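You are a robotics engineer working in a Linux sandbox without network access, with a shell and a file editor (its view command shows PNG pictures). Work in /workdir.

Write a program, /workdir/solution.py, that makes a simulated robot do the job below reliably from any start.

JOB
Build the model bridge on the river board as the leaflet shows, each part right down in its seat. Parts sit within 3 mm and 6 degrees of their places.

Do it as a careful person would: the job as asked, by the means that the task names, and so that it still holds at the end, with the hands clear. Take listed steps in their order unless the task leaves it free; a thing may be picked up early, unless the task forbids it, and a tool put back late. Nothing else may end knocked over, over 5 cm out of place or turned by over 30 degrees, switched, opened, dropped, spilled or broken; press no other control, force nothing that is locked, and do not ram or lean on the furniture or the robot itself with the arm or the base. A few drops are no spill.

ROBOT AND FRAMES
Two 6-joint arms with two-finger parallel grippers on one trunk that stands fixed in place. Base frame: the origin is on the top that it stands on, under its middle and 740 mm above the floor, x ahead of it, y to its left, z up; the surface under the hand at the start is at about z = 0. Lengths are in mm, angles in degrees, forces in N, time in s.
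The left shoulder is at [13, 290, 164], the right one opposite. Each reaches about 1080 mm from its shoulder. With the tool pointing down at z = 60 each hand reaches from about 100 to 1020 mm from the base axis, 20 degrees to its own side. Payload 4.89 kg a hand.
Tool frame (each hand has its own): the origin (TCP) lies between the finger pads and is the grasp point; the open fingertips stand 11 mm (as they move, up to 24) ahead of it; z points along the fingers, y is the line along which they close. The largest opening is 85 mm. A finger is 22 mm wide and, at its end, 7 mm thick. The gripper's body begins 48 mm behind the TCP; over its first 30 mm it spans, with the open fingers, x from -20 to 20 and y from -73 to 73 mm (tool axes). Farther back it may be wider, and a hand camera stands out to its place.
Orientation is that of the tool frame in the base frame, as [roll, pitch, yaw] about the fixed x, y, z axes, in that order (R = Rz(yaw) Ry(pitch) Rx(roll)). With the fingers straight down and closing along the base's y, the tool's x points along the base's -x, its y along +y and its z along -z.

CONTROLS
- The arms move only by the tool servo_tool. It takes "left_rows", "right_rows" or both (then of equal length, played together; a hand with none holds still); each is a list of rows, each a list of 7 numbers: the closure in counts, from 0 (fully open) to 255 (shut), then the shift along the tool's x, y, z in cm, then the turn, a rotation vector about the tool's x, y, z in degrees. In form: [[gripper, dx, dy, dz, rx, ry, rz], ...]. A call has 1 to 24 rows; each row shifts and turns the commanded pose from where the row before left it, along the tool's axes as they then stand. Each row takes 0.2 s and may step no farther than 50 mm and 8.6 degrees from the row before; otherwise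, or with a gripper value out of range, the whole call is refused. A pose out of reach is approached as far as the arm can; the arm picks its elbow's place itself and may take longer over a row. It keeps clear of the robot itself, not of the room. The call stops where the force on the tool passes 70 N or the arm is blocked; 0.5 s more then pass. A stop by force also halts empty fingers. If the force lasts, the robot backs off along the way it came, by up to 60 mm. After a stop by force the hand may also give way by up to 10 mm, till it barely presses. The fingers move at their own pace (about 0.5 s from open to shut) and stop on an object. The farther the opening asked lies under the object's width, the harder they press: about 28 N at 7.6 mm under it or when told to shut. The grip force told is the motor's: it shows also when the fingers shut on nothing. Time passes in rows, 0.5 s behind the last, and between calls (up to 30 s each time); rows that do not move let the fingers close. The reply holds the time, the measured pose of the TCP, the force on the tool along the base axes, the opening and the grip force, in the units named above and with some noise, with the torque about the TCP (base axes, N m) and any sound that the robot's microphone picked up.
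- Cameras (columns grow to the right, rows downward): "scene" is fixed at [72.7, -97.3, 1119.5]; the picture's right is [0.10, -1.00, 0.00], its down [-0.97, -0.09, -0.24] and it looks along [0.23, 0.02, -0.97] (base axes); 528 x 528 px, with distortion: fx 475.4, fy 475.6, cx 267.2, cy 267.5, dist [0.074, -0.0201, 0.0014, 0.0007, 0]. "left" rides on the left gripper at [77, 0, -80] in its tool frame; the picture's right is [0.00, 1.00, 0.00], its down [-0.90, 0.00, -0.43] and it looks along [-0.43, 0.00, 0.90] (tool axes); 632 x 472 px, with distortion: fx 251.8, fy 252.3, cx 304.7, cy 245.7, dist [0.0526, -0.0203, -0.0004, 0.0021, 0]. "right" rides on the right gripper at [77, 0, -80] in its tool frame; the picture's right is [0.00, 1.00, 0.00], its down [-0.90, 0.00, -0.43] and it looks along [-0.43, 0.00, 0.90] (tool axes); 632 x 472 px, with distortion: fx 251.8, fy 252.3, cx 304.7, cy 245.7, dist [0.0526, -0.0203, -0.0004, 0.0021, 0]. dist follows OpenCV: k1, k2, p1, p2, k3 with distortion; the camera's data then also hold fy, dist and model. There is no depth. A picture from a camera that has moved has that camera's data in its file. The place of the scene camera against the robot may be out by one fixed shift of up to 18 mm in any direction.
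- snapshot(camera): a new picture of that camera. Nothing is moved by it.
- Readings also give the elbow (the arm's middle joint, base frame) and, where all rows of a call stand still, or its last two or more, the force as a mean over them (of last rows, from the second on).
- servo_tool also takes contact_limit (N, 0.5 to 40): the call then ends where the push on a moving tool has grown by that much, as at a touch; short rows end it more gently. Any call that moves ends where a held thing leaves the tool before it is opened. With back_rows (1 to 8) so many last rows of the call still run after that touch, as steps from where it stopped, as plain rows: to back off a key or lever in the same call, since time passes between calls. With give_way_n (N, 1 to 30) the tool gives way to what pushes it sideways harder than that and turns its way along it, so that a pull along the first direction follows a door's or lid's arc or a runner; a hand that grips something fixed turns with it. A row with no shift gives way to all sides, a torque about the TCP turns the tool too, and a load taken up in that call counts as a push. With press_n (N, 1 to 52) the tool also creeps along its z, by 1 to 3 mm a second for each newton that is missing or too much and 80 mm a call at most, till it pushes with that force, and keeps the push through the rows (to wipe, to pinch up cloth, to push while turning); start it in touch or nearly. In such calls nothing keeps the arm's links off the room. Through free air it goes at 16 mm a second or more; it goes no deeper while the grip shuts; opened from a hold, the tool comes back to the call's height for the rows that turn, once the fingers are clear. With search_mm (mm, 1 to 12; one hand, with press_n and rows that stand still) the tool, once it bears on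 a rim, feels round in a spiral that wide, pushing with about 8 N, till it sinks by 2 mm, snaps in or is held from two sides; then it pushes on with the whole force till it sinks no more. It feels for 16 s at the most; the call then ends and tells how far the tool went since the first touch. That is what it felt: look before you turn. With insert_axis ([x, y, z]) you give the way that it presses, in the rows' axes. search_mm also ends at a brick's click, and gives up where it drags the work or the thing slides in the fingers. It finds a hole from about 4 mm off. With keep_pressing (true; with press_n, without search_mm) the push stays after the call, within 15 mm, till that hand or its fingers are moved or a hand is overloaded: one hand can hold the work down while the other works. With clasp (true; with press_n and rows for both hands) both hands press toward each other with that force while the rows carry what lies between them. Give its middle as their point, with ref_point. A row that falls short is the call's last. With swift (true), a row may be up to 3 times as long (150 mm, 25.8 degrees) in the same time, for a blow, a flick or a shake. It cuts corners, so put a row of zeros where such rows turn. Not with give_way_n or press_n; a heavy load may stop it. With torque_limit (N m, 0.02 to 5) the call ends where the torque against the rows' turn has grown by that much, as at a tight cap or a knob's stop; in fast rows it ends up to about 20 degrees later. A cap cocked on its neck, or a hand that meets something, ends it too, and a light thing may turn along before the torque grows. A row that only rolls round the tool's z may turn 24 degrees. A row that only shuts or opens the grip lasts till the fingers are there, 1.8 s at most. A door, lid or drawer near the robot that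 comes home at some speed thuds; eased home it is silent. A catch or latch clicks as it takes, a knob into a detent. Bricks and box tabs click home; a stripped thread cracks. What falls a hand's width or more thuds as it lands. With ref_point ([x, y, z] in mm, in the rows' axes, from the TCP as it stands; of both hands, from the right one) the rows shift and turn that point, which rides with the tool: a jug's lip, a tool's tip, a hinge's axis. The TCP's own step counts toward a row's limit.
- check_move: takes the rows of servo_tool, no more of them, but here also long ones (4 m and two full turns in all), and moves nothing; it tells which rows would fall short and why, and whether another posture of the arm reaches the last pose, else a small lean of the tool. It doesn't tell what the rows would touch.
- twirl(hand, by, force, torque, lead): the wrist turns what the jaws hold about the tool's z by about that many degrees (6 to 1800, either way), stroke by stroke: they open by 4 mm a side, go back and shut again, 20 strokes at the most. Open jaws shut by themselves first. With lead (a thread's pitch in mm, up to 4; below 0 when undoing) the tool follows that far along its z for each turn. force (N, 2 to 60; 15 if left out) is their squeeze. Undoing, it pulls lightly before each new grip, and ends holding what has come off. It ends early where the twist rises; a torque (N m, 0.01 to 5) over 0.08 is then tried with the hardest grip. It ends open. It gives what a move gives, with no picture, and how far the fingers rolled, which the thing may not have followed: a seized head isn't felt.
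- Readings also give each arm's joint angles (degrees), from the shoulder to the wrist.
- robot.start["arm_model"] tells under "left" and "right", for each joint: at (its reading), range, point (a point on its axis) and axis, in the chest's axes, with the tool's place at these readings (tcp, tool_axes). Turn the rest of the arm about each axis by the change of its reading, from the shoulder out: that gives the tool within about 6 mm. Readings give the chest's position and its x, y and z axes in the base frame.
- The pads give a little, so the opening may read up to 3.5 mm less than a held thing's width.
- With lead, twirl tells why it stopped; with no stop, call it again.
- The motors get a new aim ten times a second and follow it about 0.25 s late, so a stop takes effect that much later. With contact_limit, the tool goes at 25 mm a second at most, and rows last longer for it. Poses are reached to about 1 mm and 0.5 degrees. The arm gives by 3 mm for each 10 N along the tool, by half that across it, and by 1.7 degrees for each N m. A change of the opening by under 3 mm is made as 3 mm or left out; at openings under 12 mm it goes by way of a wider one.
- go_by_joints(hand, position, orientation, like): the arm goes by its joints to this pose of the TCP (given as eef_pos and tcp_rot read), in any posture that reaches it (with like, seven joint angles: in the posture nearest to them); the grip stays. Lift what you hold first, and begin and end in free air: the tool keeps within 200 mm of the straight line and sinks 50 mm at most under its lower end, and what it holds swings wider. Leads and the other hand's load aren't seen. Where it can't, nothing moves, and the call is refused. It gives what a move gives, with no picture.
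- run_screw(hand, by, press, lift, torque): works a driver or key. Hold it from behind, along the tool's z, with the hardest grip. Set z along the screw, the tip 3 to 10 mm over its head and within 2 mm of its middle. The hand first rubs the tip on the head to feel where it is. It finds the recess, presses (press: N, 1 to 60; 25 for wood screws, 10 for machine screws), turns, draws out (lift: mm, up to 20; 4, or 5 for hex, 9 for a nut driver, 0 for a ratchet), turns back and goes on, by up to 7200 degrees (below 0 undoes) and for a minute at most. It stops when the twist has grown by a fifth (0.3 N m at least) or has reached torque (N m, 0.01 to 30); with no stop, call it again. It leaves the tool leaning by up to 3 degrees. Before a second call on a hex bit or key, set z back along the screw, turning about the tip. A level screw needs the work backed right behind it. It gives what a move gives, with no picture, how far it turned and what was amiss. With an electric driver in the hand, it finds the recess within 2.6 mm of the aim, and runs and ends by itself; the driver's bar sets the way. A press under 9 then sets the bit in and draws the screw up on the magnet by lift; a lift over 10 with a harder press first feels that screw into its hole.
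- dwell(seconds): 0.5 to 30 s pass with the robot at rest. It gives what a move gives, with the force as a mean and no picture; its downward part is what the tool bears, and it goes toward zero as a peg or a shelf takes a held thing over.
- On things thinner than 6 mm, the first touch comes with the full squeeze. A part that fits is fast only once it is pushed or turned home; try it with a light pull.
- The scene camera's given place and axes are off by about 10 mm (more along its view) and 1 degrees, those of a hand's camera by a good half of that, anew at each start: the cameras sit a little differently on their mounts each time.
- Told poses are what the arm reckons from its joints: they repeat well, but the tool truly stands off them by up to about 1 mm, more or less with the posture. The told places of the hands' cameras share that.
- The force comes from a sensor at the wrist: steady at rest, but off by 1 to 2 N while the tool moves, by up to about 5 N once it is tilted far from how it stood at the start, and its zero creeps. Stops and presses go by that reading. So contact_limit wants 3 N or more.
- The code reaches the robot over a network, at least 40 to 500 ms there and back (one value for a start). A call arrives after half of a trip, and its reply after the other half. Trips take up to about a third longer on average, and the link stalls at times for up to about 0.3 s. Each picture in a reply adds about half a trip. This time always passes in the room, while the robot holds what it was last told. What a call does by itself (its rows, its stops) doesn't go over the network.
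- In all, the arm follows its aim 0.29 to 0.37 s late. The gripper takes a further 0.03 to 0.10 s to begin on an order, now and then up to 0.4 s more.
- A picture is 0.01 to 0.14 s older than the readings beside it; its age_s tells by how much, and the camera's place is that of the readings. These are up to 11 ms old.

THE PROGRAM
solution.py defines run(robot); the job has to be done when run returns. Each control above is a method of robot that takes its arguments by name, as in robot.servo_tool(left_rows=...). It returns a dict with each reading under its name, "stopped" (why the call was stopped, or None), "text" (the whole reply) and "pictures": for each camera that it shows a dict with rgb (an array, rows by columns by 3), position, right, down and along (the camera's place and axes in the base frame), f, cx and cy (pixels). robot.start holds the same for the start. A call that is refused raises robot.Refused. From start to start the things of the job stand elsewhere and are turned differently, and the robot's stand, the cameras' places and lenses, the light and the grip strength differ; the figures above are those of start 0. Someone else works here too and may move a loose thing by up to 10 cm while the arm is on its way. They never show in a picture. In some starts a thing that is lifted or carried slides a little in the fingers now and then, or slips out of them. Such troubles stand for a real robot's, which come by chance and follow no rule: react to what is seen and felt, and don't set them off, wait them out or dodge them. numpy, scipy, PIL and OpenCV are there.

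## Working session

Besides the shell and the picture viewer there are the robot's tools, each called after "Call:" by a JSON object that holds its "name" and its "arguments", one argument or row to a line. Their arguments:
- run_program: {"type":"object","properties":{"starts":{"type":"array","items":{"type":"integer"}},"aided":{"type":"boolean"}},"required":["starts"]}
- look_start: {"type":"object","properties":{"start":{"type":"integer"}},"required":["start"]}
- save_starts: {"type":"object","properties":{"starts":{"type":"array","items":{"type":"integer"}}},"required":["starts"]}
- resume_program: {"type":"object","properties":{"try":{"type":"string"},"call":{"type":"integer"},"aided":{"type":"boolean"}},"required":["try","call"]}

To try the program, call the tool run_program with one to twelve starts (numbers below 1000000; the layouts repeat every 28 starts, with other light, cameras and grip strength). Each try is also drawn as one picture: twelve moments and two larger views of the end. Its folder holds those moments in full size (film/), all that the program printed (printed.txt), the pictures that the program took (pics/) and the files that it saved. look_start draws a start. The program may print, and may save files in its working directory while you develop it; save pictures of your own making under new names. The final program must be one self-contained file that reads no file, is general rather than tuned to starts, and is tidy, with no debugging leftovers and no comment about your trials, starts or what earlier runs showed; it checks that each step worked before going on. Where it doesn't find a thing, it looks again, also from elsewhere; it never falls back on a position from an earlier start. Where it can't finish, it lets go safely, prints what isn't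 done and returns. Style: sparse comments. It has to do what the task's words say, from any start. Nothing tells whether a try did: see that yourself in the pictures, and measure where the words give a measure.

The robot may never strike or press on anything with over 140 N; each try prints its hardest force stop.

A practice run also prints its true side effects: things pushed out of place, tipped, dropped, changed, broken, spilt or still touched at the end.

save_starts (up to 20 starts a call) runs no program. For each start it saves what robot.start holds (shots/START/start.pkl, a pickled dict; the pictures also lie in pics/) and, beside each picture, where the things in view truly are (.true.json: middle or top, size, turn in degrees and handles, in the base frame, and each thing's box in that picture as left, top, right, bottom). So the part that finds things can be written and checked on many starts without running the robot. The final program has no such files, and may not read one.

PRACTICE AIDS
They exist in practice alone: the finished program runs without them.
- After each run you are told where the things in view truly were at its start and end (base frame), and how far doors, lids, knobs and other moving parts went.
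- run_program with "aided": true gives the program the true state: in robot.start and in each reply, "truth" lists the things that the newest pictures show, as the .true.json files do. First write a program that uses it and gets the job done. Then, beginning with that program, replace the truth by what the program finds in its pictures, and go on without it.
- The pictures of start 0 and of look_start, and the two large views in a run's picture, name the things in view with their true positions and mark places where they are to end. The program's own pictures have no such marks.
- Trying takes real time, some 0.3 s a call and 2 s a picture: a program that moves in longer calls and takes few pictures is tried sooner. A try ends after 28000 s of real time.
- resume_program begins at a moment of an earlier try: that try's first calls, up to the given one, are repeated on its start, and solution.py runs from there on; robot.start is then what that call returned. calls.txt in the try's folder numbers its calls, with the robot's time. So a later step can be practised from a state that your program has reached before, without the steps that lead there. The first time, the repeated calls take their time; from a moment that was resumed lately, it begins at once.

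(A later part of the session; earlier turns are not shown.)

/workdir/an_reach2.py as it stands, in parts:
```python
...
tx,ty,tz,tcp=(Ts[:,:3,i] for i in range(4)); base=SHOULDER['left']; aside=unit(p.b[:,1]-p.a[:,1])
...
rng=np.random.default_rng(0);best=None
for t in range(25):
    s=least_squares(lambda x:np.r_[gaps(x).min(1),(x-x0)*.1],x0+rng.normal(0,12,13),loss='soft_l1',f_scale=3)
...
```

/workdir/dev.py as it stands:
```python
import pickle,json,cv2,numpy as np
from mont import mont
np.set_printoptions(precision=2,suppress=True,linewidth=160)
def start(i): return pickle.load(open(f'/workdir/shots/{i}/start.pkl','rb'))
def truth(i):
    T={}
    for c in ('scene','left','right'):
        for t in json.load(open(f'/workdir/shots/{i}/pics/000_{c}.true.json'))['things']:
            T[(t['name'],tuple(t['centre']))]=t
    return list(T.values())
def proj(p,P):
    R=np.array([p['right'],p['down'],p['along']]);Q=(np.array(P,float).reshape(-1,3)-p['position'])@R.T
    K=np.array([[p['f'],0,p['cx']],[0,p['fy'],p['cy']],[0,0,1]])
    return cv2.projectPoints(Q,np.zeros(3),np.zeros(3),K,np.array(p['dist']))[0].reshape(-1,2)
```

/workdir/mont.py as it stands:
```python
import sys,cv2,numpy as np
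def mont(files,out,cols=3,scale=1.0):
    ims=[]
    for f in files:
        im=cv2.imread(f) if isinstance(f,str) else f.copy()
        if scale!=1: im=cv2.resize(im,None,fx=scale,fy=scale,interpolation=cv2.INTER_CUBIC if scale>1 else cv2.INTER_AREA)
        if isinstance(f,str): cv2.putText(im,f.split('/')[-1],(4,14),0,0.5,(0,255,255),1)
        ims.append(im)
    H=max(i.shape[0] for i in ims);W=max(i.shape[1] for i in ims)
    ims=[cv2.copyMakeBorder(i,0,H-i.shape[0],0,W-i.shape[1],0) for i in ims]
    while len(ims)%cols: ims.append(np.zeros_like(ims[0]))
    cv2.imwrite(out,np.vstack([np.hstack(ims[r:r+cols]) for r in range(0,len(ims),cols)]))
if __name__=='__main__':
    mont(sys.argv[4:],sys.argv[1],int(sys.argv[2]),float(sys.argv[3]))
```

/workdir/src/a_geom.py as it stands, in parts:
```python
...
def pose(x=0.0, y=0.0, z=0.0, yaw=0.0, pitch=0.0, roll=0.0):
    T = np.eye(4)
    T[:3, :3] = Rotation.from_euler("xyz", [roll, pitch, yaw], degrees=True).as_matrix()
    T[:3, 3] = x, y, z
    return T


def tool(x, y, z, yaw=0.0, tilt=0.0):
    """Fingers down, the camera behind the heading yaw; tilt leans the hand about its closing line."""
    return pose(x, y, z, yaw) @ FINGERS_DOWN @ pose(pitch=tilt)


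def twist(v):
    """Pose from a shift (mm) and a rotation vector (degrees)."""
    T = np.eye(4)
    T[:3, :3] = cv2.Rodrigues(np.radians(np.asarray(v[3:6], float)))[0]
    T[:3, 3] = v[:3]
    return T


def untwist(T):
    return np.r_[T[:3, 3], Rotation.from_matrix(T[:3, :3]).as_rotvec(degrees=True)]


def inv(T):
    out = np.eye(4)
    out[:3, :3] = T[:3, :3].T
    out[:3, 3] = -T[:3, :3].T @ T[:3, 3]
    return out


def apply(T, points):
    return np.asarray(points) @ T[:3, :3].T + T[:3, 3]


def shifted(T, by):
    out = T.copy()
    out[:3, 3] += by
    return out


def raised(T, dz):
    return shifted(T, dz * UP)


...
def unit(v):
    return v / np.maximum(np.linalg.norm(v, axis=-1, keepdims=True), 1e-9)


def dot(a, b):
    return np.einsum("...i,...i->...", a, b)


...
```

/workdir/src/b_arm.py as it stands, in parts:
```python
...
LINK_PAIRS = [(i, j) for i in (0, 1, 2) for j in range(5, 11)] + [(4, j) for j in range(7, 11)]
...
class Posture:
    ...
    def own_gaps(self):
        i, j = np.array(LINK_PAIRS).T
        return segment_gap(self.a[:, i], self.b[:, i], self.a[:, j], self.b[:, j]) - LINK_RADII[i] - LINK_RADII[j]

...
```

```bash
cd /workdir; cat >> an_reach2.py <<'EOF'
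W=tcp-242*tz; Dw=np.linalg.norm((W-base)[:,:2],axis=1); D=np.linalg.norm((tcp-base)[:,:2],axis=1)
out=np.c_[np.cos(np.radians(p.pan)),np.sin(np.radians(p.pan)),0*Dw]
rad=np.degrees(np.arcsin(dot(tz,out))); lat=np.degrees(np.arcsin(dot(tz,aside)))
g0=p.own_gaps()
A=np.c_[tcp[:,2],rad,lat,p.roll,D,Dw,p.bend,p.lift,g0[:,0],g0[:,LINK_PAIRS.index((1,9))],g0[:,LINK_PAIRS.index((1,10))],g0[:,LINK_PAIRS.index((1,8))]]
v=A[(np.abs(rad)<1)&(np.abs(lat)<1)]
print('z rad lat roll D Dw bend lift g05 g19 g1,10 g18');print(v[np.lexsort((v[:,3],v[:,0]))][::1][:75].astype(int))
EOF
sed -i 's/range(25)/range(1)/' an_reach2.py; python3 an_reach2.py | tail -76
```

```text
[ 41.  47.  17. 100.  40. 105.  76.   8. 138.  65.  43. 103.  50.] 1525.23102655107 [-22. -13.  -2.  -0.   2.  10.  19.]
Counter({(1, 9): 78, (0, 5): 69, (1, 10): 29, (1, 6): 12, (1, 8): 6, (0, 9): 1})
z rad lat roll D Dw bend lift g05 g19 g1,10 g18
[[  20    0    0 -149  256  256  158  -16   37  138  176  118]
 [  20    0    0  -81  256  256  158  -16   37  118  131  118]
 [  20    0    0  -80  255  255  158  -17   36  117  130  116]
 [  20    0    0    0  255  255  158  -17   36  158   64  116]
 [  20    0    0    2  255  255  158  -17   36  156   64  116]
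 [  20    0    0   28  255  255  158  -17   36  138   74  116]
 [  20    0    0   32  255  255  158  -17   36  136   77  116]
 [  20    0    0   46  255  255  158  -17   36  128   92  116]
 [  20    0    0   71  254  254  158  -17   36  119  125  116]
 [  20    0    0   89  255  255  158  -17   36  117  141  116]
 [  20    0    0  102  255  255  158  -17   36  118  150  116]
 [  50    0    0 -170  229  229  158  -33   33  110  145   85]
 [  50    0    0 -140  228  228  158  -33   33   90  137   85]
 [  50    0    0 -126  229  229  158  -33   33   83  130   85]
 [  50    0    0 -108  229  229  158  -33   33   77  119   85]
 [  50    0    0  -83  227  227  158  -33   33   73   96   84]
 [  50    0    0  -77  228  228  158  -33   33   74   87   84]
 [  50    0    0  -65  229  229  158  -33   33   78   72   85]
 [  50    0    0  -33  229  229  158  -33   33   94   39   85]
 [  50    0    0  -32  228  228  158  -33   33   95   38   85]
 [  50    0    0   -1  227  227  158  -33   33  116   24   84]
 [  50    0    0   23  229  229  158  -33   33  100   32   85]
 [  50    0    0   99  228  228  158  -33   33   75  113   85]
 [  80    0    0 -174  196  196  157  -51   40   64  104   44]
 [  80    0    0 -171  197  197  157  -51   40   61  104   44]
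 [  80    0    0 -102  208  208  156  -46   46   39   89   60]
 [  80    0    0 -100  210  210  156  -45   47   40   89   61]
 [  80    0    0  -94  209  209  156  -46   46   38   84   60]
 [  80    0    0  -70  207  207  156  -46   46   39   51   59]
 [  80    0    0  -60  204  204  156  -48   44   38   34   53]
 [  80    0    0  -60  202  202  156  -48   43   37   32   52]
 [  80    0    0  -59  204  204  156  -48   44   38   32   53]
 [  80    0    0  -55  200  200  157  -49   42   36   23   49]
 [  80    0    0   19  223  223  155  -40   54   85   21   78]
 [  80    0    0   22  222  222  155  -41   54   82   21   77]
 [  80    0    0   26  218  218  155  -42   51   74   19   71]
 [  80    0    0   36  208  208  156  -46   46   55   16   59]
 [  80    0    0   93  208  208  156  -46   46   37   82   59]
 [ 130    0    0 -172  184  184  150  -59   85   35   98   36]
 [ 130    0    0 -168  185  185  150  -59   86   34   99   37]
 [ 130    0    0 -153  184  184  150  -59   86   22   96   37]
 [ 130    0    0 -148  184  184  150  -59   85   17   93   36]
 [ 130    0    0 -143  184  184  150  -59   85   13   91   36]
 [ 130    0    0 -142  191  191  150  -56   87   24  101   46]
 [ 130    0    0 -132  194  194  150  -55   88   22  101   50]
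 [ 130    0    0 -112  208  208  149  -50   93   30  106   67]
 [ 130    0    0  -38  188  188  150  -57   86   19    8   41]
 [ 130    0    0  -32  193  193  150  -55   87   30   10   47]
 [ 130    0    0  -27  198  198  150  -54   89   40   13   54]
 [ 130    0    0  -20  203  203  149  -52   91   53   15   60]
 [ 130    0    0    1  206  206  149  -50   92   72   15   65]
 [ 130    0    0   49  196  196  150  -54   88   22   33   51]
 [ 130    0    0   61  205  205  149  -51   92   30   59   64]
 [ 130    0    0   67  209  209  149  -49   93   33   72   69]
 [ 130    0    0   80  212  212  149  -48   95   34   91   73]
 [ 130    0    0  100  212  212  149  -49   94   33  104   72]
 [ 200    0    0 -170  162  162  140  -65  154   25  108   51]
 [ 200    0    0 -147  183  183  140  -58  155   38  129   74]
 [ 200    0    0 -136  198  198  139  -54  158   49  141   89]
 [ 200    0    0  -75  196  196  139  -54  157   35   96   87]
 [ 200    0    0  -74  191  191  140  -56  156   31   92   83]
 [ 200    0    0  -74  191  191  140  -56  156   31   92   83]
 [ 200    0    0  -65  189  189  140  -56  156   31   82   81]
 [ 200    0    0  -38  180  180  140  -59  154   31   59   70]
 [ 200    0    0  -29  175  175  140  -61  154   31   54   65]
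 [ 200    0    0   -7  162  162  140  -65  154   28   48   51]
 [ 200    0    0   22  169  169  140  -63  154   26   51   58]
 [ 200    0    0   26  172  172  140  -62  154   27   53   62]
 [ 200    0    0   50  198  198  139  -54  158   46   82   89]
 [ 200    0    0   55  187  187  140  -57  155   31   79   77]
 [ 200    0    0   78  191  191  140  -56  156   31  104   83]]
```

```bash
cd /workdir; cat > geo1.py <<'EOF'
exec(open('src/a_geom.py').read())
from dev import *
from scipy.optimize import least_squares
log=pickle.load(open('runs/003_start0/log.pkl','rb'))
V=[list(r['pictures'].items())[0] for r in log]
def told(p):
    T=np.eye(4);T[:3,:3]=Rotation.from_matrix(np.c_[p['right'],p['down'],p['along']]).as_matrix();T[:3,3]=p['position'];return T
def pj(p,T,P):
    Q=apply(inv(T),P);x=Q[:,0]/Q[:,2];y=Q[:,1]/Q[:,2];k1,k2,p1,p2,_=p['dist'];r=x*x+y*y;s=1+k1*r+k2*r*r
    uv=np.c_[p['f']*(x*s+2*p1*x*y+p2*(r+2*x*x))+p['cx'],p['fy']*(y*s+p1*(r+2*y*y)+2*p2*x*y)+p['cy']]
    uv[(Q[:,2]<1)|(r>3)]=-99;return uv
def seg(a,b,n): t=np.linspace(.08,.92,n)[:,None];return np.array(a)*(1-t)+np.array(b)*t,np.tile(unit(np.array(b,float)-a),(n,1))
def rect(x0,x1,y0,y1,z,ns):
    c=[(x0,y0,z),(x1,y0,z),(x1,y1,z),(x0,y1,z)];return [seg(c[i],c[(i+1)%4],ns[i%2]) for i in range(4)]
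def board(g):
    S=rect(-225,225,-55,55,20,(60,16))
    for s in(1,-1):
        a,b=sorted((s*g[0],s*g[1]));S+=rect(a,b,-g[2],g[2],20,(6,12))
        a,b=sorted((s*g[3],s*g[4]));S+=rect(a,b,-g[5],g[5],20,(24,10))
    return np.vstack([s[0] for s in S]),np.vstack([s[1] for s in S])
def samp(im,uv): return cv2.remap(im,uv[...,0].astype('f'),uv[...,1].astype('f'),cv2.INTER_CUBIC)
def meas(p,T,P,D,R,chan):
    uv=pj(p,T,P);t=unit(pj(p,T,P+.1*D)-uv);n=np.c_[-t[:,1],t[:,0]];s=np.arange(-R-1,R+1.01,.25)
    im=p['rgb'].astype('f');pr=sum(samp(im,uv[:,None]+n[:,None]*s[None,:,None]+t[:,None]*k) for k in(-1,0,1))/3
    pr=ndimage.gaussian_filter1d(pr,2,axis=1)
    g=np.abs(np.gradient(pr@chan,axis=1))*4;g[:,:4]=0;g[:,-4:]=0;i=g.argmax(1);a=np.arange(len(i))
    ok=(g[a,i]>3)&(uv.min(1)>4)&(uv[:,0]<627)&(uv[:,1]<467)&(pr.max(2).min(1)>40)&(i>4)&(i<len(s)-5)
    return ok,uv+n*s[i][:,None],n
if __name__=='__main__':
  x=np.r_[np.zeros(6),198,80,75,77,103,29,106,217,23]
  for R in(14,8,5,3,2,2):
    M=[]
    for h,p in V:
        if h!='left':continue
        P,D=board(x[9:]);B=pose(x[6],x[7],0,x[8]);T=told(p)@twist(x[:6])
        ok,q,n=meas(p,T,apply(B,P),D@B[:3,:3].T,R,np.array([-1,1.3,-.3]))
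        if R>10: ok[152:]=False
        M.append((p,ok,q,n))
    def res(x):
        P,D=board(x[9:]);B=pose(x[6],x[7],0,x[8])
        return np.concatenate([dot(pj(p,told(p)@twist(x[:6]),apply(B,P[ok]))-q[ok],n[ok]) for p,ok,q,n in M]+[x[:6]*[.1,.1,.1,1,1,1]])
    s=least_squares(res,x,loss='cauchy',f_scale=R/5);x=s.x;print(R,x,len(s.fun),np.median(np.abs(s.fun)))
  np.save('x1.npy',x)
EOF
python3 geo1.py
```

```text
14 [  3.46   3.52  -6.04   0.27   0.27   0.07 197.79  81.27  74.91  77.   103.    29.   106.   217.    23.  ] 480 0.1737515254523498
8 [  4.05   4.19  -5.92   0.31   0.16   0.04 198.25  81.22  74.91  75.76 100.75  28.34 101.17 215.14  22.43] 1267 0.23461051681790182
5 [  3.87   4.24  -5.91   0.31   0.18   0.04 198.29  81.16  74.92  75.75 100.58  28.33 100.66 215.    22.42] 1287 0.2399110854858058
3 [  3.82   4.25  -5.94   0.31   0.18   0.05 198.29  81.16  74.91  75.77 100.48  28.33 100.52 214.96  22.42] 1284 0.23385109083194763
2 [  3.81   4.18  -6.     0.29   0.19   0.05 198.29  81.13  74.92  75.78 100.49  28.32 100.5  214.95  22.41] 1294 0.21891236213583637
2 [  3.79   4.16  -6.     0.29   0.19   0.04 198.3   81.12  74.92  75.77 100.49  28.32 100.49 214.95  22.41] 1294 0.24589421641232156
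```

```bash
cd /workdir; cat > geo2.py <<'EOF'
from geo1 import *
x=np.load('x1.npy')
def rectify(p,F,xr,yr,s=6,cal=x[:6],step=10,gam=.7):
    X,Y=np.meshgrid(np.arange(xr[0],xr[1],1/s),np.arange(yr[1],yr[0],-1/s))
    uv=pj(p,told(p)@twist(cal),apply(F,np.c_[X.ravel(),Y.ravel(),0*X.ravel()])).reshape(*X.shape,2)
    im=samp(p['rgb'],uv)[:,:,::-1];im=np.ascontiguousarray((255*(im/255)**gam).astype('u1'))
    for a in range(int(np.ceil(xr[0]/step))*step,xr[1],step):
        for b in range(int(np.ceil(yr[0]/step))*step,yr[1],step): cv2.circle(im,(int((a-xr[0])*s),int((yr[1]-b)*s)),1,(255,255,0),-1)
        cv2.putText(im,str(a),(int((a-xr[0])*s)-8,10),0,.35,(0,255,255))
    for b in range(int(np.ceil(yr[0]/step))*step,yr[1],step): cv2.putText(im,str(b),(0,int((yr[1]-b)*s)+3),0,.35,(0,255,255))
    return im
if __name__=='__main__':
    a=rectify(V[1][1],pose(x[6],x[7],20,x[8]),(-5,235),(-62,62),7)
    b=rectify(V[4][1],pose(290,425,14,-31),(-120,120),(-40,40),7)
    c=rectify(V[7][1],pose(410,-4,12,-113)@pose(0,-3,0,roll=90),(-120,120),(-10,80),7)
    cv2.imwrite('v/m.png',np.vstack([a,b,c]))
EOF
python3 geo2.py
```

```text
(no output)
```

View /workdir/v/m.png

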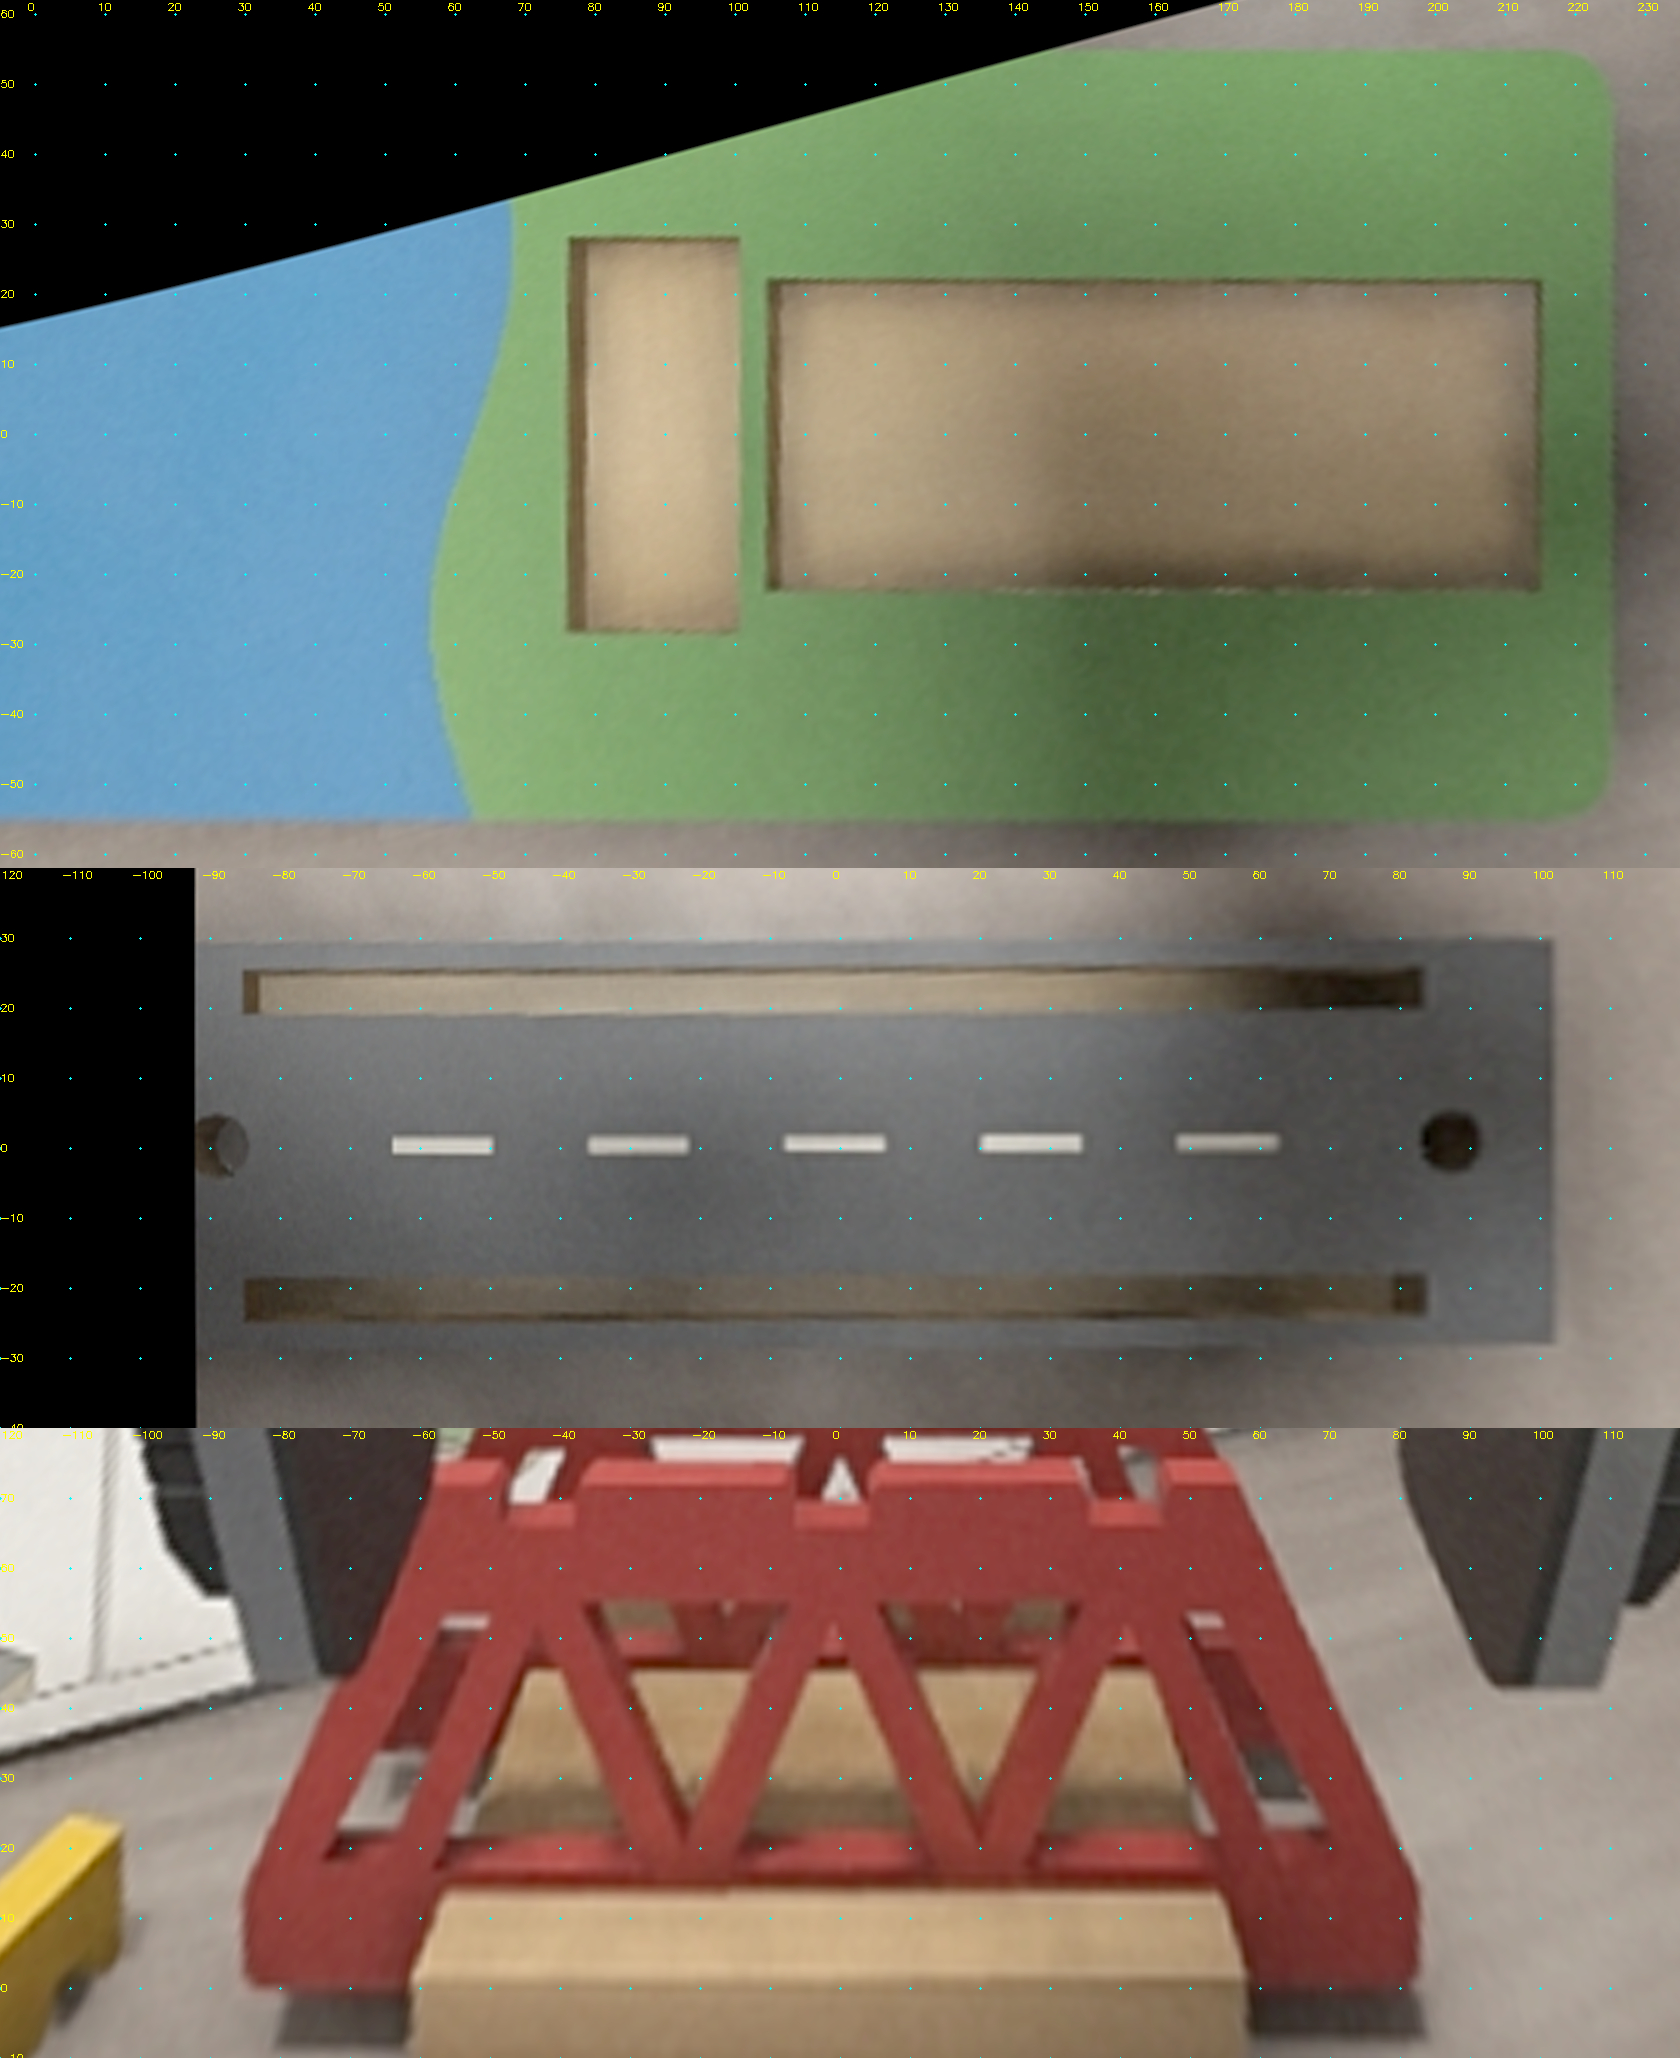

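```bash
cd /workdir; python3 -c "
from geo2 import *
cr=np.array([-3.5,0,0,0,0,0.])
a=rectify(V[3][1],pose(454,220,0,-143)@pose(12,0,0,90,roll=90),(-45,45),(-8,56),9,step=5)
a2=rectify(V[7][1],pose(454,220,0,-143)@pose(0,0,0,90,roll=90),(-45,45),(-8,56),9,step=5)
b=rectify(V[11][1],pose(450,-378,0,-112)@pose(5,0,0,90,roll=90),(-45,45),(-12,30),9,cr,step=5)
c=rectify(V[12][1],pose(366,-448,0,16)@pose(0,-22,0,0,roll=90),(-66,66),(-12,60),6,cr,step=10)
d=rectify(V[13][1],pose(366,-448,29,16,-19),(-66,66),(-35,35),6,cr,step=10)
e=rectify(V[7][1],pose(445,116,0,-127)@pose(5,0,0,90,roll=90),(-45,45),(-12,30),9,step=5)
mont([a,a2,b,e,c,d],'v/m.png',2)
"
```

```text
(no output)
```

View /workdir/v/m.png

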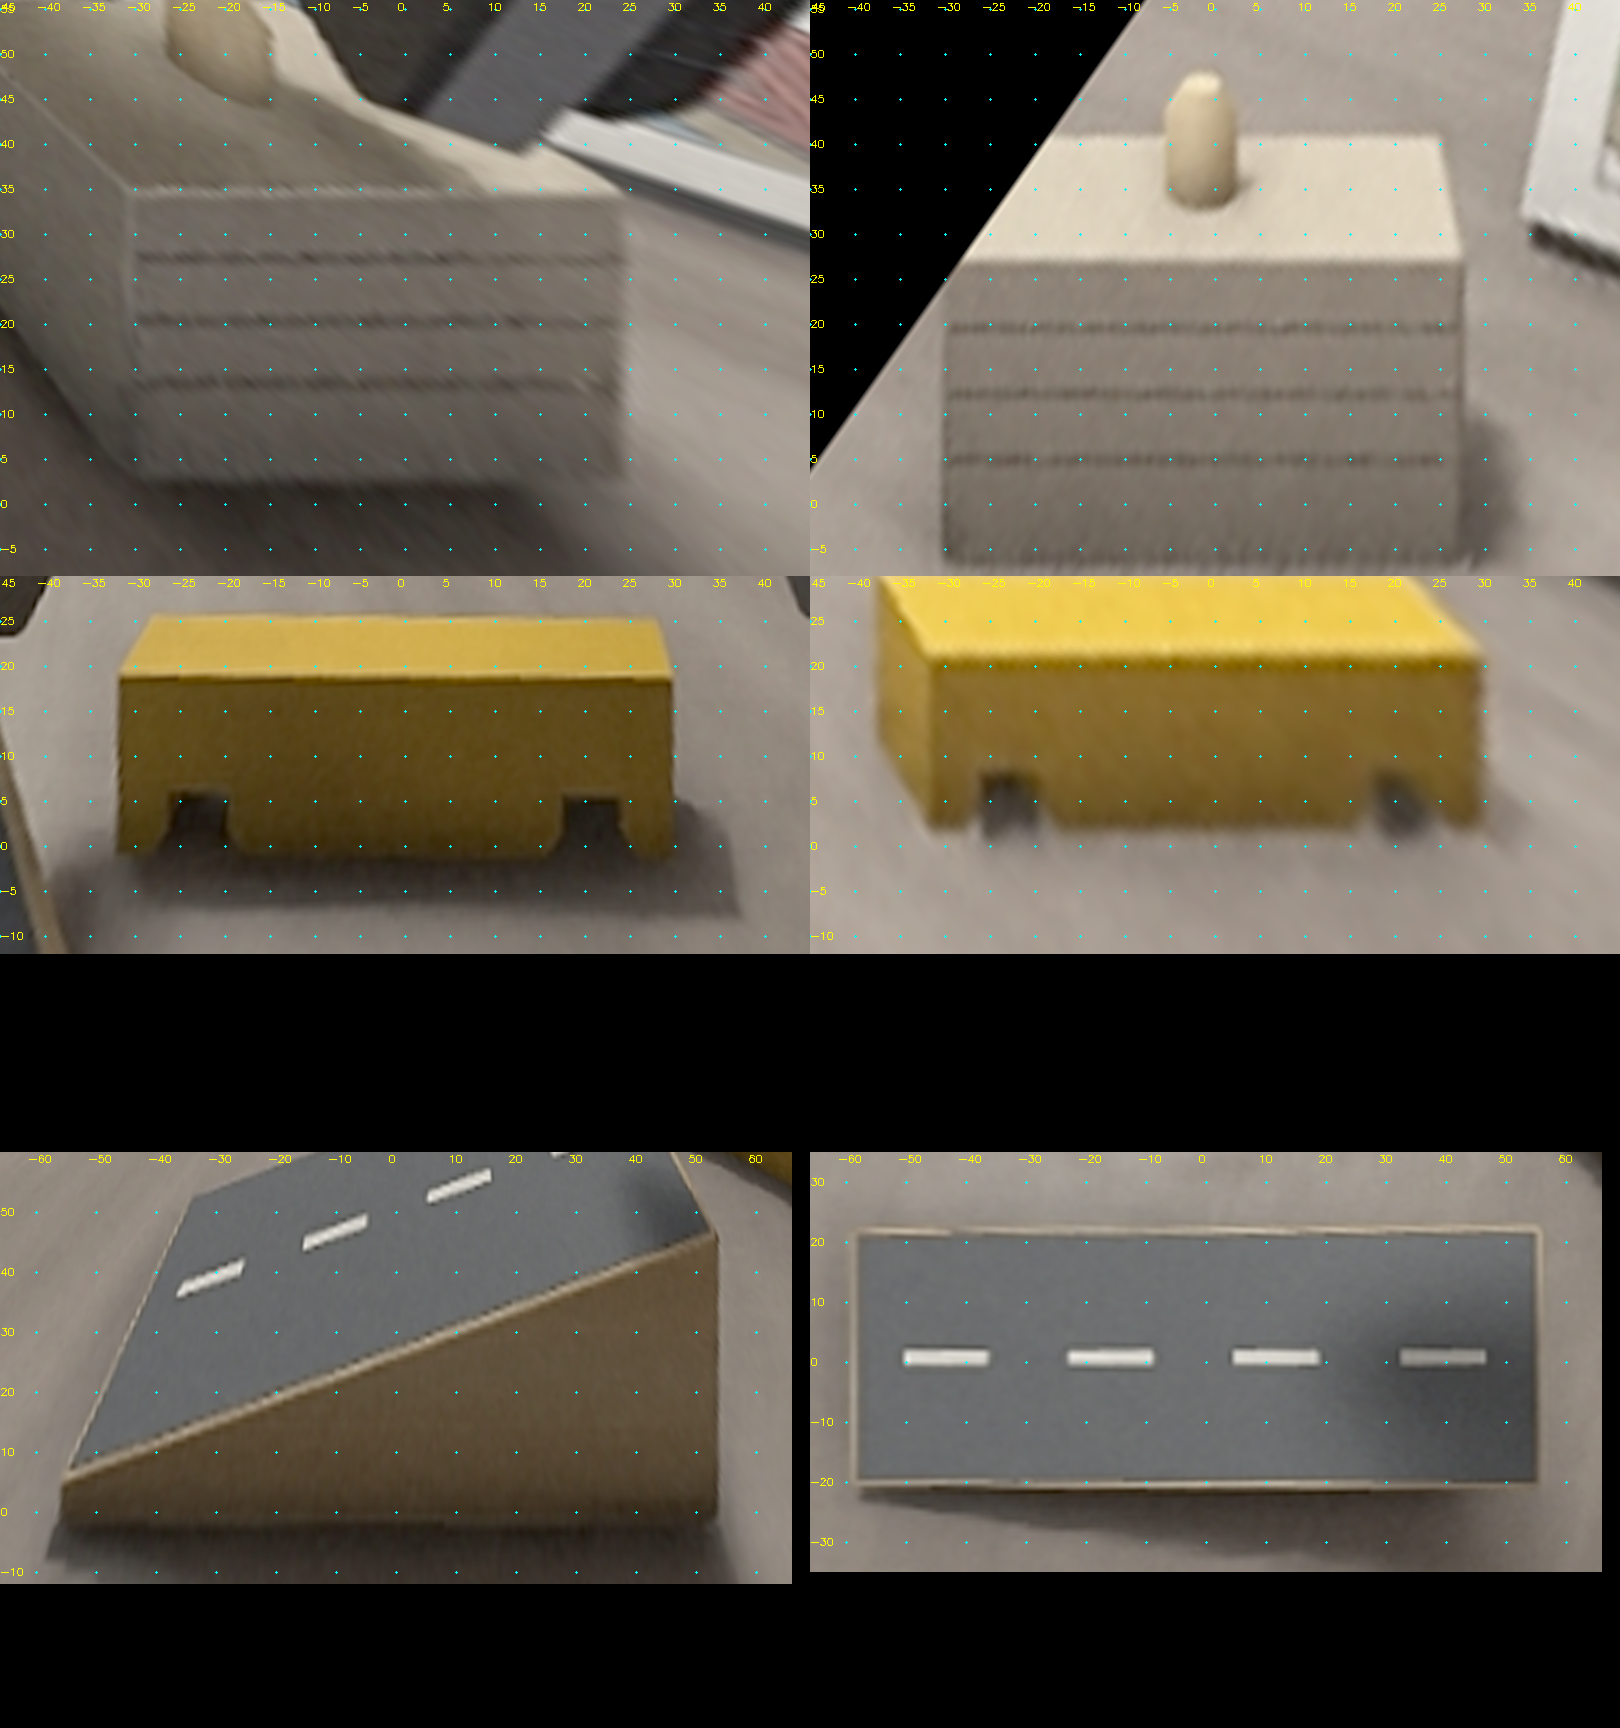

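```bash
cd /workdir; cat > t_mot.py <<'EOF'
import pickle,re
np.set_printoptions(precision=2,suppress=True,linewidth=160)
def cur(r,h):
    a=r[h+'_tcp_rot']; return pose(*r[h+'_eef_pos'],a[2],a[1],a[0])
def rows(A,B,g,mm=45,deg=8):
    d=untwist(inv(A)@B); n=max(1,int(np.ceil(max(np.linalg.norm(d[:3])/mm,np.linalg.norm(d[3:])/deg))))
    P=[A@twist(d*i/n) for i in range(n+1)]
    return [[g,*map(float,untwist(inv(a)@b)*[.1,.1,.1,1,1,1])] for a,b in zip(P,P[1:])]
def run(robot):
    S={'r':robot.start};log=[];h='left'
    def call(rs,tag,T=None,**k):
        S['r']=r=robot.servo_tool(left_rows=rs,**k)
        print(tag,'t',r['t'],(untwist(inv(T)@cur(r,h)) if T is not None else r['left_eef_pos']),'F',r['left_wrist_force'],'gap',r['left_finger_gap'],r['left_grip_force'],r['stopped']);return r
    def go(T,g=0,tag='go',**k): return call(rows(cur(S['r'],h),T,g),tag,T,**k)
    still=lambda g,n=2:[[g,0,0,0,0,0,0]]*n
    T=tool(330,130,200,20); go(T)
    for i in range(3): call(still(0),'still',T)
    for i in range(2): go(T,tag='corr')
    T=tool(330,230,100,-30); go(T); go(T,tag='corr'); call(still(0),'still',T)
    T=tool(330,230,60,0); call(rows(cur(S['r'],h),T,0)+still(0),'go+still',T); call(still(0),'still',T)
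    for d in ((.3,0,0),(0,.3,0),(-.3,0,0),(-.3,-.3,0)):
        T=shifted(T,d); go(T,tag='small')
    T=T@pose(yaw=.3); go(T,tag='small rot')
    for g in (0,60,120,160,200,225,240,255):
        call(rows(cur(S['r'],h),tool(350,230,35),g)+still(g,3),f'g{g}')
        log.append((S['r']['left_finger_gap'],robot.snapshot(camera='left')))
        if g in (0,60,120,200,240):
            r=call([[g,0,0,.2,0,0,0]]*16,'touch',contact_limit=4); call(still(g,3),'rest')
            if g==120: print(r['text'])
    r=call([[255,0,0,.1,0,0,0]]*16,'touch slow',contact_limit=3)
    r=call(still(255,8),'press',press_n=8); print(r['text']); call(still(255,3),'rest')
    T=raised(cur(S['r'],h),20); go(T,255)
    go(tool(350,230,200),0)
    pickle.dump(log,open('log.pkl','wb'))
EOF
cat src/a_geom.py src/b_arm.py t_mot.py > solution.py
```

```text
(no output)
```

Call:
{"name": "run_program", "arguments": {
  "starts": [0],
  "aided": true
}}

```text
start 0: the program ran to its end; ended at 63 s after 47 calls; force stops 0; side effects: none; picture: runs/005_start0/film.png
truly, at the start (base frame, mm): river board middle [198.0, 80.0, 10.0], turned 75.0 degrees; bridge pier middle [454.0, 220.0, 23.0], turned -143.0 degrees; road ramp middle [203.0, -286.0, 24.0], turned 10.0 degrees; bridge pier middle [461.0, 317.0, 23.0], turned -171.0 degrees; road ramp middle [366.0, -448.0, 24.0], turned 16.0 degrees; road deck middle [290.0, 425.0, 7.0], turned -31.0 degrees; bridge truss middle [410.0, -4.0, 48.0], turned -113.0 degrees; bridge truss middle [451.0, -21.0, 48.0], turned -113.0 degrees; cross beam middle [445.0, 116.0, 10.0], turned -127.0 degrees; cross beam middle [450.0, -378.0, 10.0], turned -112.0 degrees; cross beam middle [488.0, -232.0, 10.0], turned -99.0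 degrees; leaflet middle [615.0, 6.0, 133.0], turned -89.0 degrees; truss holder middle [430.0, -13.0, 13.0], turned -113.0 degrees
truly, at the end (base frame, mm): river board middle [198.0, 80.0, 10.0], turned 75.0 degrees; bridge pier middle [454.0, 220.0, 23.0], turned -143.0 degrees; road ramp middle [203.0, -286.0, 24.0], turned 10.0 degrees; bridge pier middle [461.0, 317.0, 23.0], turned -171.0 degrees; road ramp middle [366.0, -448.0, 24.0], turned 16.0 degrees; road deck middle [290.0, 425.0, 7.0], turned -31.0 degrees; bridge truss middle [410.0, -4.0, 48.0], turned -113.0 degrees; bridge truss middle [451.0, -21.0, 48.0], turned -113.0 degrees; cross beam middle [445.0, 116.0, 10.0], turned -127.0 degrees; cross beam middle [450.0, -378.0, 10.0], turned -112.0 degrees; cross beam middle [488.0, -232.0, 10.0], turned -99.0 degrees; truss holder middle [430.0, -13.0, 13.0], turned -113.0 degrees; leaflet middle [615.0, 6.0, 133.0], turned -89.0 degrees
0.0, 0.0], [0.0, 1.0, 0.0], [0.0, 0.0, 1.0]]
stopped in row 9 (left hand): the force on the tool changed by as much as was asked; the commanded pose now lies on the row's line, as far along as the tool got
g160 t 39.2 [349.4, 230.3, 34.5] F [-0.2, 0.1, -0.6] gap 31.6 0.1 None
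g200 t 41.0 [350.6, 230.6, 35.9] F [-0.3, 0.5, -0.4] gap 18.4 0.0 None
touch t 43.4 [350.7, 230.4, 24.2] F [0.0, -0.2, 0.0] gap 18.4 0.1 stopped in row 8 (left hand): the force on the tool changed by as much as was asked; the commanded pose now lies on the row's line, as far along as the tool got
rest t 44.7 [350.7, 230.4, 24.2] F [0.2, -0.1, 0.4] gap 18.4 0.0 None
g225 t 46.3 [349.6, 229.3, 34.9] F [-0.6, 0.1, -0.3] gap 10.4 0.0 None
g240 t 48.0 [350.4, 230.5, 34.5] F [0.1, -0.1, -0.1] gap 4.8 0.0 None
touch t 50.4 [350.6, 230.3, 24.2] F [-0.1, 0.4, 0.5] gap 4.8 0.0 stopped in row 8 (left hand): the force on the tool changed by as much as was asked; the commanded pose now lies on the row's line, as far along as the tool got
rest t 51.8 [350.6, 230.3, 24.2] F [0.1, 0.3, 0.2] gap 4.8 0.1 None
g255 t 53.3 [349.3, 230.2, 34.8] F [0.1, 0.3, -0.4] gap 0.0 22.7 None
touch slow t 56.8 [349.8, 230.2, 24.0] F [-0.1, -0.1, 0.4] gap 0.0 22.9 stopped in row 13 (left hand): the force on the tool changed by as much as was asked; the commanded pose now lies on the row's line, as far along as the tool got
press t 59.2 [349.8, 230.2, 23.9] F [-1.8, 0.5, 6.6] gap 0.0 22.6 None
t: 59.2
left_eef_pos: [349.8, 230.2, 23.9]
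left_tcp_rot: [-180.0, 0.0, 179.7]
left_wrist_force: [-1.8, 0.5, 6.6]
left_mean force: [-2.21, 0.46, 7.46]
left_moment: [0.02, 0.0, 0.05]
left_finger_gap: 0.0
left_grip_force: 22.6
left_joint angles: [10.5, -0.3, 0.0, 145.9, 145.5, 90.0, 10.1]
left_elbow: [56.1, 414.0, 589.0]
right_eef_pos: [477.5, -428.5, 276.9]
right_tcp_rot: [180.0, 0.0, -179.9]
right_wrist_force: [0.3, -0.1, 0.1]
right_mean force: [0.19, -0.16, -0.08]
right_moment: [0.02, 0.05, 0.0]
right_finger_gap: 85.2
right_grip_force: 0.0
right_joint angles: [-19.9, -12.5, 0.0, 111.3, 98.8, 90.0, -20.0]
right_elbow: [-24.0, -382.0, 578.8]
left joints allow a turn about the tool's z of: [180.0, -160.0]
chest position: [-0.1, -0.1, 164.0]
chest axes: [[1.0, 0.0, 0.0001], [0.0, 1.0, 0.0], [-0.0001, 0.0, 1.0]]
rest t 60.6 [349.8, 230.2, 23.9] F [-2.2, 0.3, 7.0] gap 0.0 22.0 None
go t 61.5 [0.2 0.1 2.4 0.  0.  0. ] F [-0.2, -0.1, -0.1] gap 0.0 22.9 None
go t 63.1 [-0.3  0.4  0.   0.2  0.   0.3] F [-0.1, -0.2, -0.3] gap 85.2 0.2 None
```

```bash
cd /workdir; grep -v "^right\|^chest\|elbow" runs/005_start0/printed.txt | cut -c1-220
```

```text
go t 1.9 [ 0.09  0.03 -0.1   0.3  -0.4   0.1 ] F [-0.4, 0.5, 0.3] gap 85.2 0.0 None
still t 3.1 [0.  0.  0.  0.2 0.  0.1] F [0.0, 0.2, -0.2] gap 85.2 0.1 None
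still t 4.2 [0.  0.  0.  0.2 0.  0.1] F [-0.2, 0.3, -0.2] gap 85.2 0.1 None
still t 5.4 [0.  0.  0.  0.2 0.  0.1] F [-0.2, 0.3, -0.1] gap 85.2 0.0 None
corr t 6.3 [ 0.03 -0.09  0.   -0.3  -0.1   0.1 ] F [-0.5, 0.4, 0.1] gap 85.2 0.0 None
corr t 7.3 [ 0.03 -0.09  0.    0.2  -0.   -0.4 ] F [-0.4, 0.4, -0.1] gap 85.2 0.1 None
go t 9.5 [ 0.26  0.66 -0.2   0.1   0.1   0.4 ] F [-0.2, 0.0, 0.3] gap 85.2 0.0 None
corr t 10.5 [-0.85 -0.67  0.    0.1   0.1  -0.1 ] F [0.1, 0.1, 0.3] gap 85.2 0.0 None
still t 11.6 [-0.8  -0.58  0.    0.1   0.1  -0.1 ] F [-0.3, 0.3, 0.5] gap 85.2 0.1 None
go+still t 13.6 [-0.5  0.3  0.3 -0.1 -0.1 -0.1] F [-0.6, -0.2, -0.1] gap 85.2 0.0 None
still t 14.7 [-0.5  0.3  0.3 -0.1 -0.1 -0. ] F [-0.4, 0.0, 0.1] gap 85.2 0.1 None
small t 15.7 [ 1.   0.1 -0.6 -0.1 -0.1 -0.1] F [-0.4, 0.1, 0.0] gap 85.2 0.1 None
small t 16.6 [ 0.  -0.1  0.4 -0.1 -0.1 -0.1] F [-0.1, 0.1, -0.1] gap 85.2 0.1 None
small t 17.6 [-0.2 -0.1  0.4 -0.1 -0.1 -0.1] F [-0.4, 0.2, -0.1] gap 85.2 0.2 None
small t 18.6 [-0.6  0.3 -0.4  0.4  0.4  0.5] F [-0.6, -0.1, 0.0] gap 85.2 0.1 None
small rot t 19.5 [ 0.3  0.1 -0.7 -0.1 -0.1 -0.4] F [0.2, -0.2, -0.4] gap 85.2 0.0 None
g0 t 21.0 [350.2, 230.0, 34.1] F [-0.7, 0.1, 0.0] gap 85.2 0.0 None
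touch t 24.7 [350.6, 229.9, 10.9] F [-0.1, 0.2, 0.8] gap 85.2 0.0 stopped in row 14 (left hand): the force on the tool changed by as much as was asked; the commanded pose now lies on the row's line, as far along as the t
rest t 26.1 [350.5, 229.9, 10.9] F [-0.3, 0.3, 0.5] gap 85.2 0.0 None
g60 t 27.6 [349.4, 229.7, 35.0] F [0.0, -0.2, -0.6] gap 65.2 0.1 None
touch t 30.7 [350.0, 229.4, 17.4] F [0.4, 0.4, 0.9] gap 65.2 0.1 stopped in row 11 (left hand): the force on the tool changed by as much as was asked; the commanded pose now lies on the row's line, as far along as the to
rest t 32.1 [350.0, 229.4, 17.4] F [0.3, 0.3, 0.8] gap 65.2 0.1 None
g120 t 33.6 [349.4, 230.5, 35.3] F [-0.6, -0.3, -0.7] gap 45.2 0.2 None
touch t 36.3 [349.7, 230.2, 21.8] F [-0.2, -0.5, 0.5] gap 45.2 0.0 stopped in row 9 (left hand): the force on the tool changed by as much as was asked; the commanded pose now lies on the row's line, as far along as the t
rest t 37.7 [349.7, 230.2, 21.8] F [-0.1, -0.2, 0.4] gap 45.2 0.1 None
t: 36.3
left_eef_pos: [349.7, 230.2, 21.8]
left_tcp_rot: [-180.0, 0.0, 179.7]
left_wrist_force: [-0.2, -0.5, 0.5]
left_moment: [0.08, -0.01, 0.01]
left_finger_gap: 45.2
left_grip_force: 0.0
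left_joint angles: [10.4, 0.1, 0.0, 146.0, 146.0, 90.0, 10.1]
left joints allow a turn about the tool's z of: [180.0, -160.0]
stopped in row 9 (left hand): the force on the tool changed by as much as was asked; the commanded pose now lies on the row's line, as far along as the tool got
g160 t 39.2 [349.4, 230.3, 34.5] F [-0.2, 0.1, -0.6] gap 31.6 0.1 None
g200 t 41.0 [350.6, 230.6, 35.9] F [-0.3, 0.5, -0.4] gap 18.4 0.0 None
touch t 43.4 [350.7, 230.4, 24.2] F [0.0, -0.2, 0.0] gap 18.4 0.1 stopped in row 8 (left hand): the force on the tool changed by as much as was asked; the commanded pose now lies on the row's line, as far along as the to
rest t 44.7 [350.7, 230.4, 24.2] F [0.2, -0.1, 0.4] gap 18.4 0.0 None
g225 t 46.3 [349.6, 229.3, 34.9] F [-0.6, 0.1, -0.3] gap 10.4 0.0 None
g240 t 48.0 [350.4, 230.5, 34.5] F [0.1, -0.1, -0.1] gap 4.8 0.0 None
touch t 50.4 [350.6, 230.3, 24.2] F [-0.1, 0.4, 0.5] gap 4.8 0.0 stopped in row 8 (left hand): the force on the tool changed by as much as was asked; the commanded pose now lies on the row's line, as far along as the too
rest t 51.8 [350.6, 230.3, 24.2] F [0.1, 0.3, 0.2] gap 4.8 0.1 None
g255 t 53.3 [349.3, 230.2, 34.8] F [0.1, 0.3, -0.4] gap 0.0 22.7 None
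touch slow t 56.8 [349.8, 230.2, 24.0] F [-0.1, -0.1, 0.4] gap 0.0 22.9 stopped in row 13 (left hand): the force on the tool changed by as much as was asked; the commanded pose now lies on the row's line, as far along as
press t 59.2 [349.8, 230.2, 23.9] F [-1.8, 0.5, 6.6] gap 0.0 22.6 None
t: 59.2
left_eef_pos: [349.8, 230.2, 23.9]
left_tcp_rot: [-180.0, 0.0, 179.7]
left_wrist_force: [-1.8, 0.5, 6.6]
left_mean force: [-2.21, 0.46, 7.46]
left_moment: [0.02, 0.0, 0.05]
left_finger_gap: 0.0
left_grip_force: 22.6
left_joint angles: [10.5, -0.3, 0.0, 145.9, 145.5, 90.0, 10.1]
left joints allow a turn about the tool's z of: [180.0, -160.0]
rest t 60.6 [349.8, 230.2, 23.9] F [-2.2, 0.3, 7.0] gap 0.0 22.0 None
go t 61.5 [0.2 0.1 2.4 0.  0.  0. ] F [-0.2, -0.1, -0.1] gap 0.0 22.9 None
go t 63.1 [-0.3  0.4  0.   0.2  0.   0.3] F [-0.1, -0.2, -0.3] gap 85.2 0.2 None
```

```bash
cd /workdir; cat > t_mot.py <<'EOF'
import pickle,re
np.set_printoptions(precision=2,suppress=True,linewidth=160,sign=' ',floatmode='fixed')
def cur(r,h):
    a=r[h+'_tcp_rot']; return pose(*r[h+'_eef_pos'],a[2],a[1],a[0])
def run(robot):
    S={'r':robot.start};h='left';S['C']=cur(robot.start,h);rng=np.random.default_rng(0)
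    def call(rs,tag,**k):
        rs=[[0,*map(float,r)] for r in rs]; A=cur(S['r'],h); C0=S['C']
        for r in rs: S['C']=S['C']@twist(np.array(r[1:])*[10,10,10,1,1,1])
        S['r']=r=robot.servo_tool(left_rows=rs,**k); B=cur(r,h)
        print('%-10s'%tag,'asked',untwist(inv(C0)@S['C']).round(1),'meas-cmd',untwist(inv(S['C'])@B),r['stopped'] or '')
    z=[[0]*6]
    call([[3,0,1,0,0,0]]*6+z*2,'long')
    for i in range(5): call([[(-1)**i,0,0,0,0,0]]*2+z*2,'x20')
    for i in range(4): call([[0,0,(-1)**i,0,0,0]]*2+z*2,'z20 lim',contact_limit=10)
    for i in range(8): call([[.01,0,0,0,0,0]]+z*2,'x.1')
    for i in range(6): call([[0,.03,0,0,0,0]]+z*2,'y.3')
    for i in range(4): call([[-.06,0,0,0,0,0]]+z*2,'x.6')
    for i in range(4): call([[0,-.01,0,0,0,0]]*6+z*2,'6*y.1')
    for i in range(4): call([[.06,0,0,0,0,0]]+z*2,'x.6 lim',contact_limit=10)
    for i in range(6): call([[0,0,0,0,0,.1]]+z*2,'rz.1')
    for i in range(4): call([[0,0,0,0,0,-.3]]+z*2,'rz.3')
    for i in range(4): call([[0,0,0,0,0,5*(-1)**i]]+z*2,'rz5')
    for i in range(3): call([[1,0,0,0,0,0],[-1,0,0,0,0,0]]+z*2,'there+back')
    for i in range(3): call([[.05,0,0,0,0,0]]+z*2,'x.5 give',give_way_n=20)
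EOF
cat src/a_geom.py src/b_arm.py t_mot.py > solution.py
```

```text
(no output)
```

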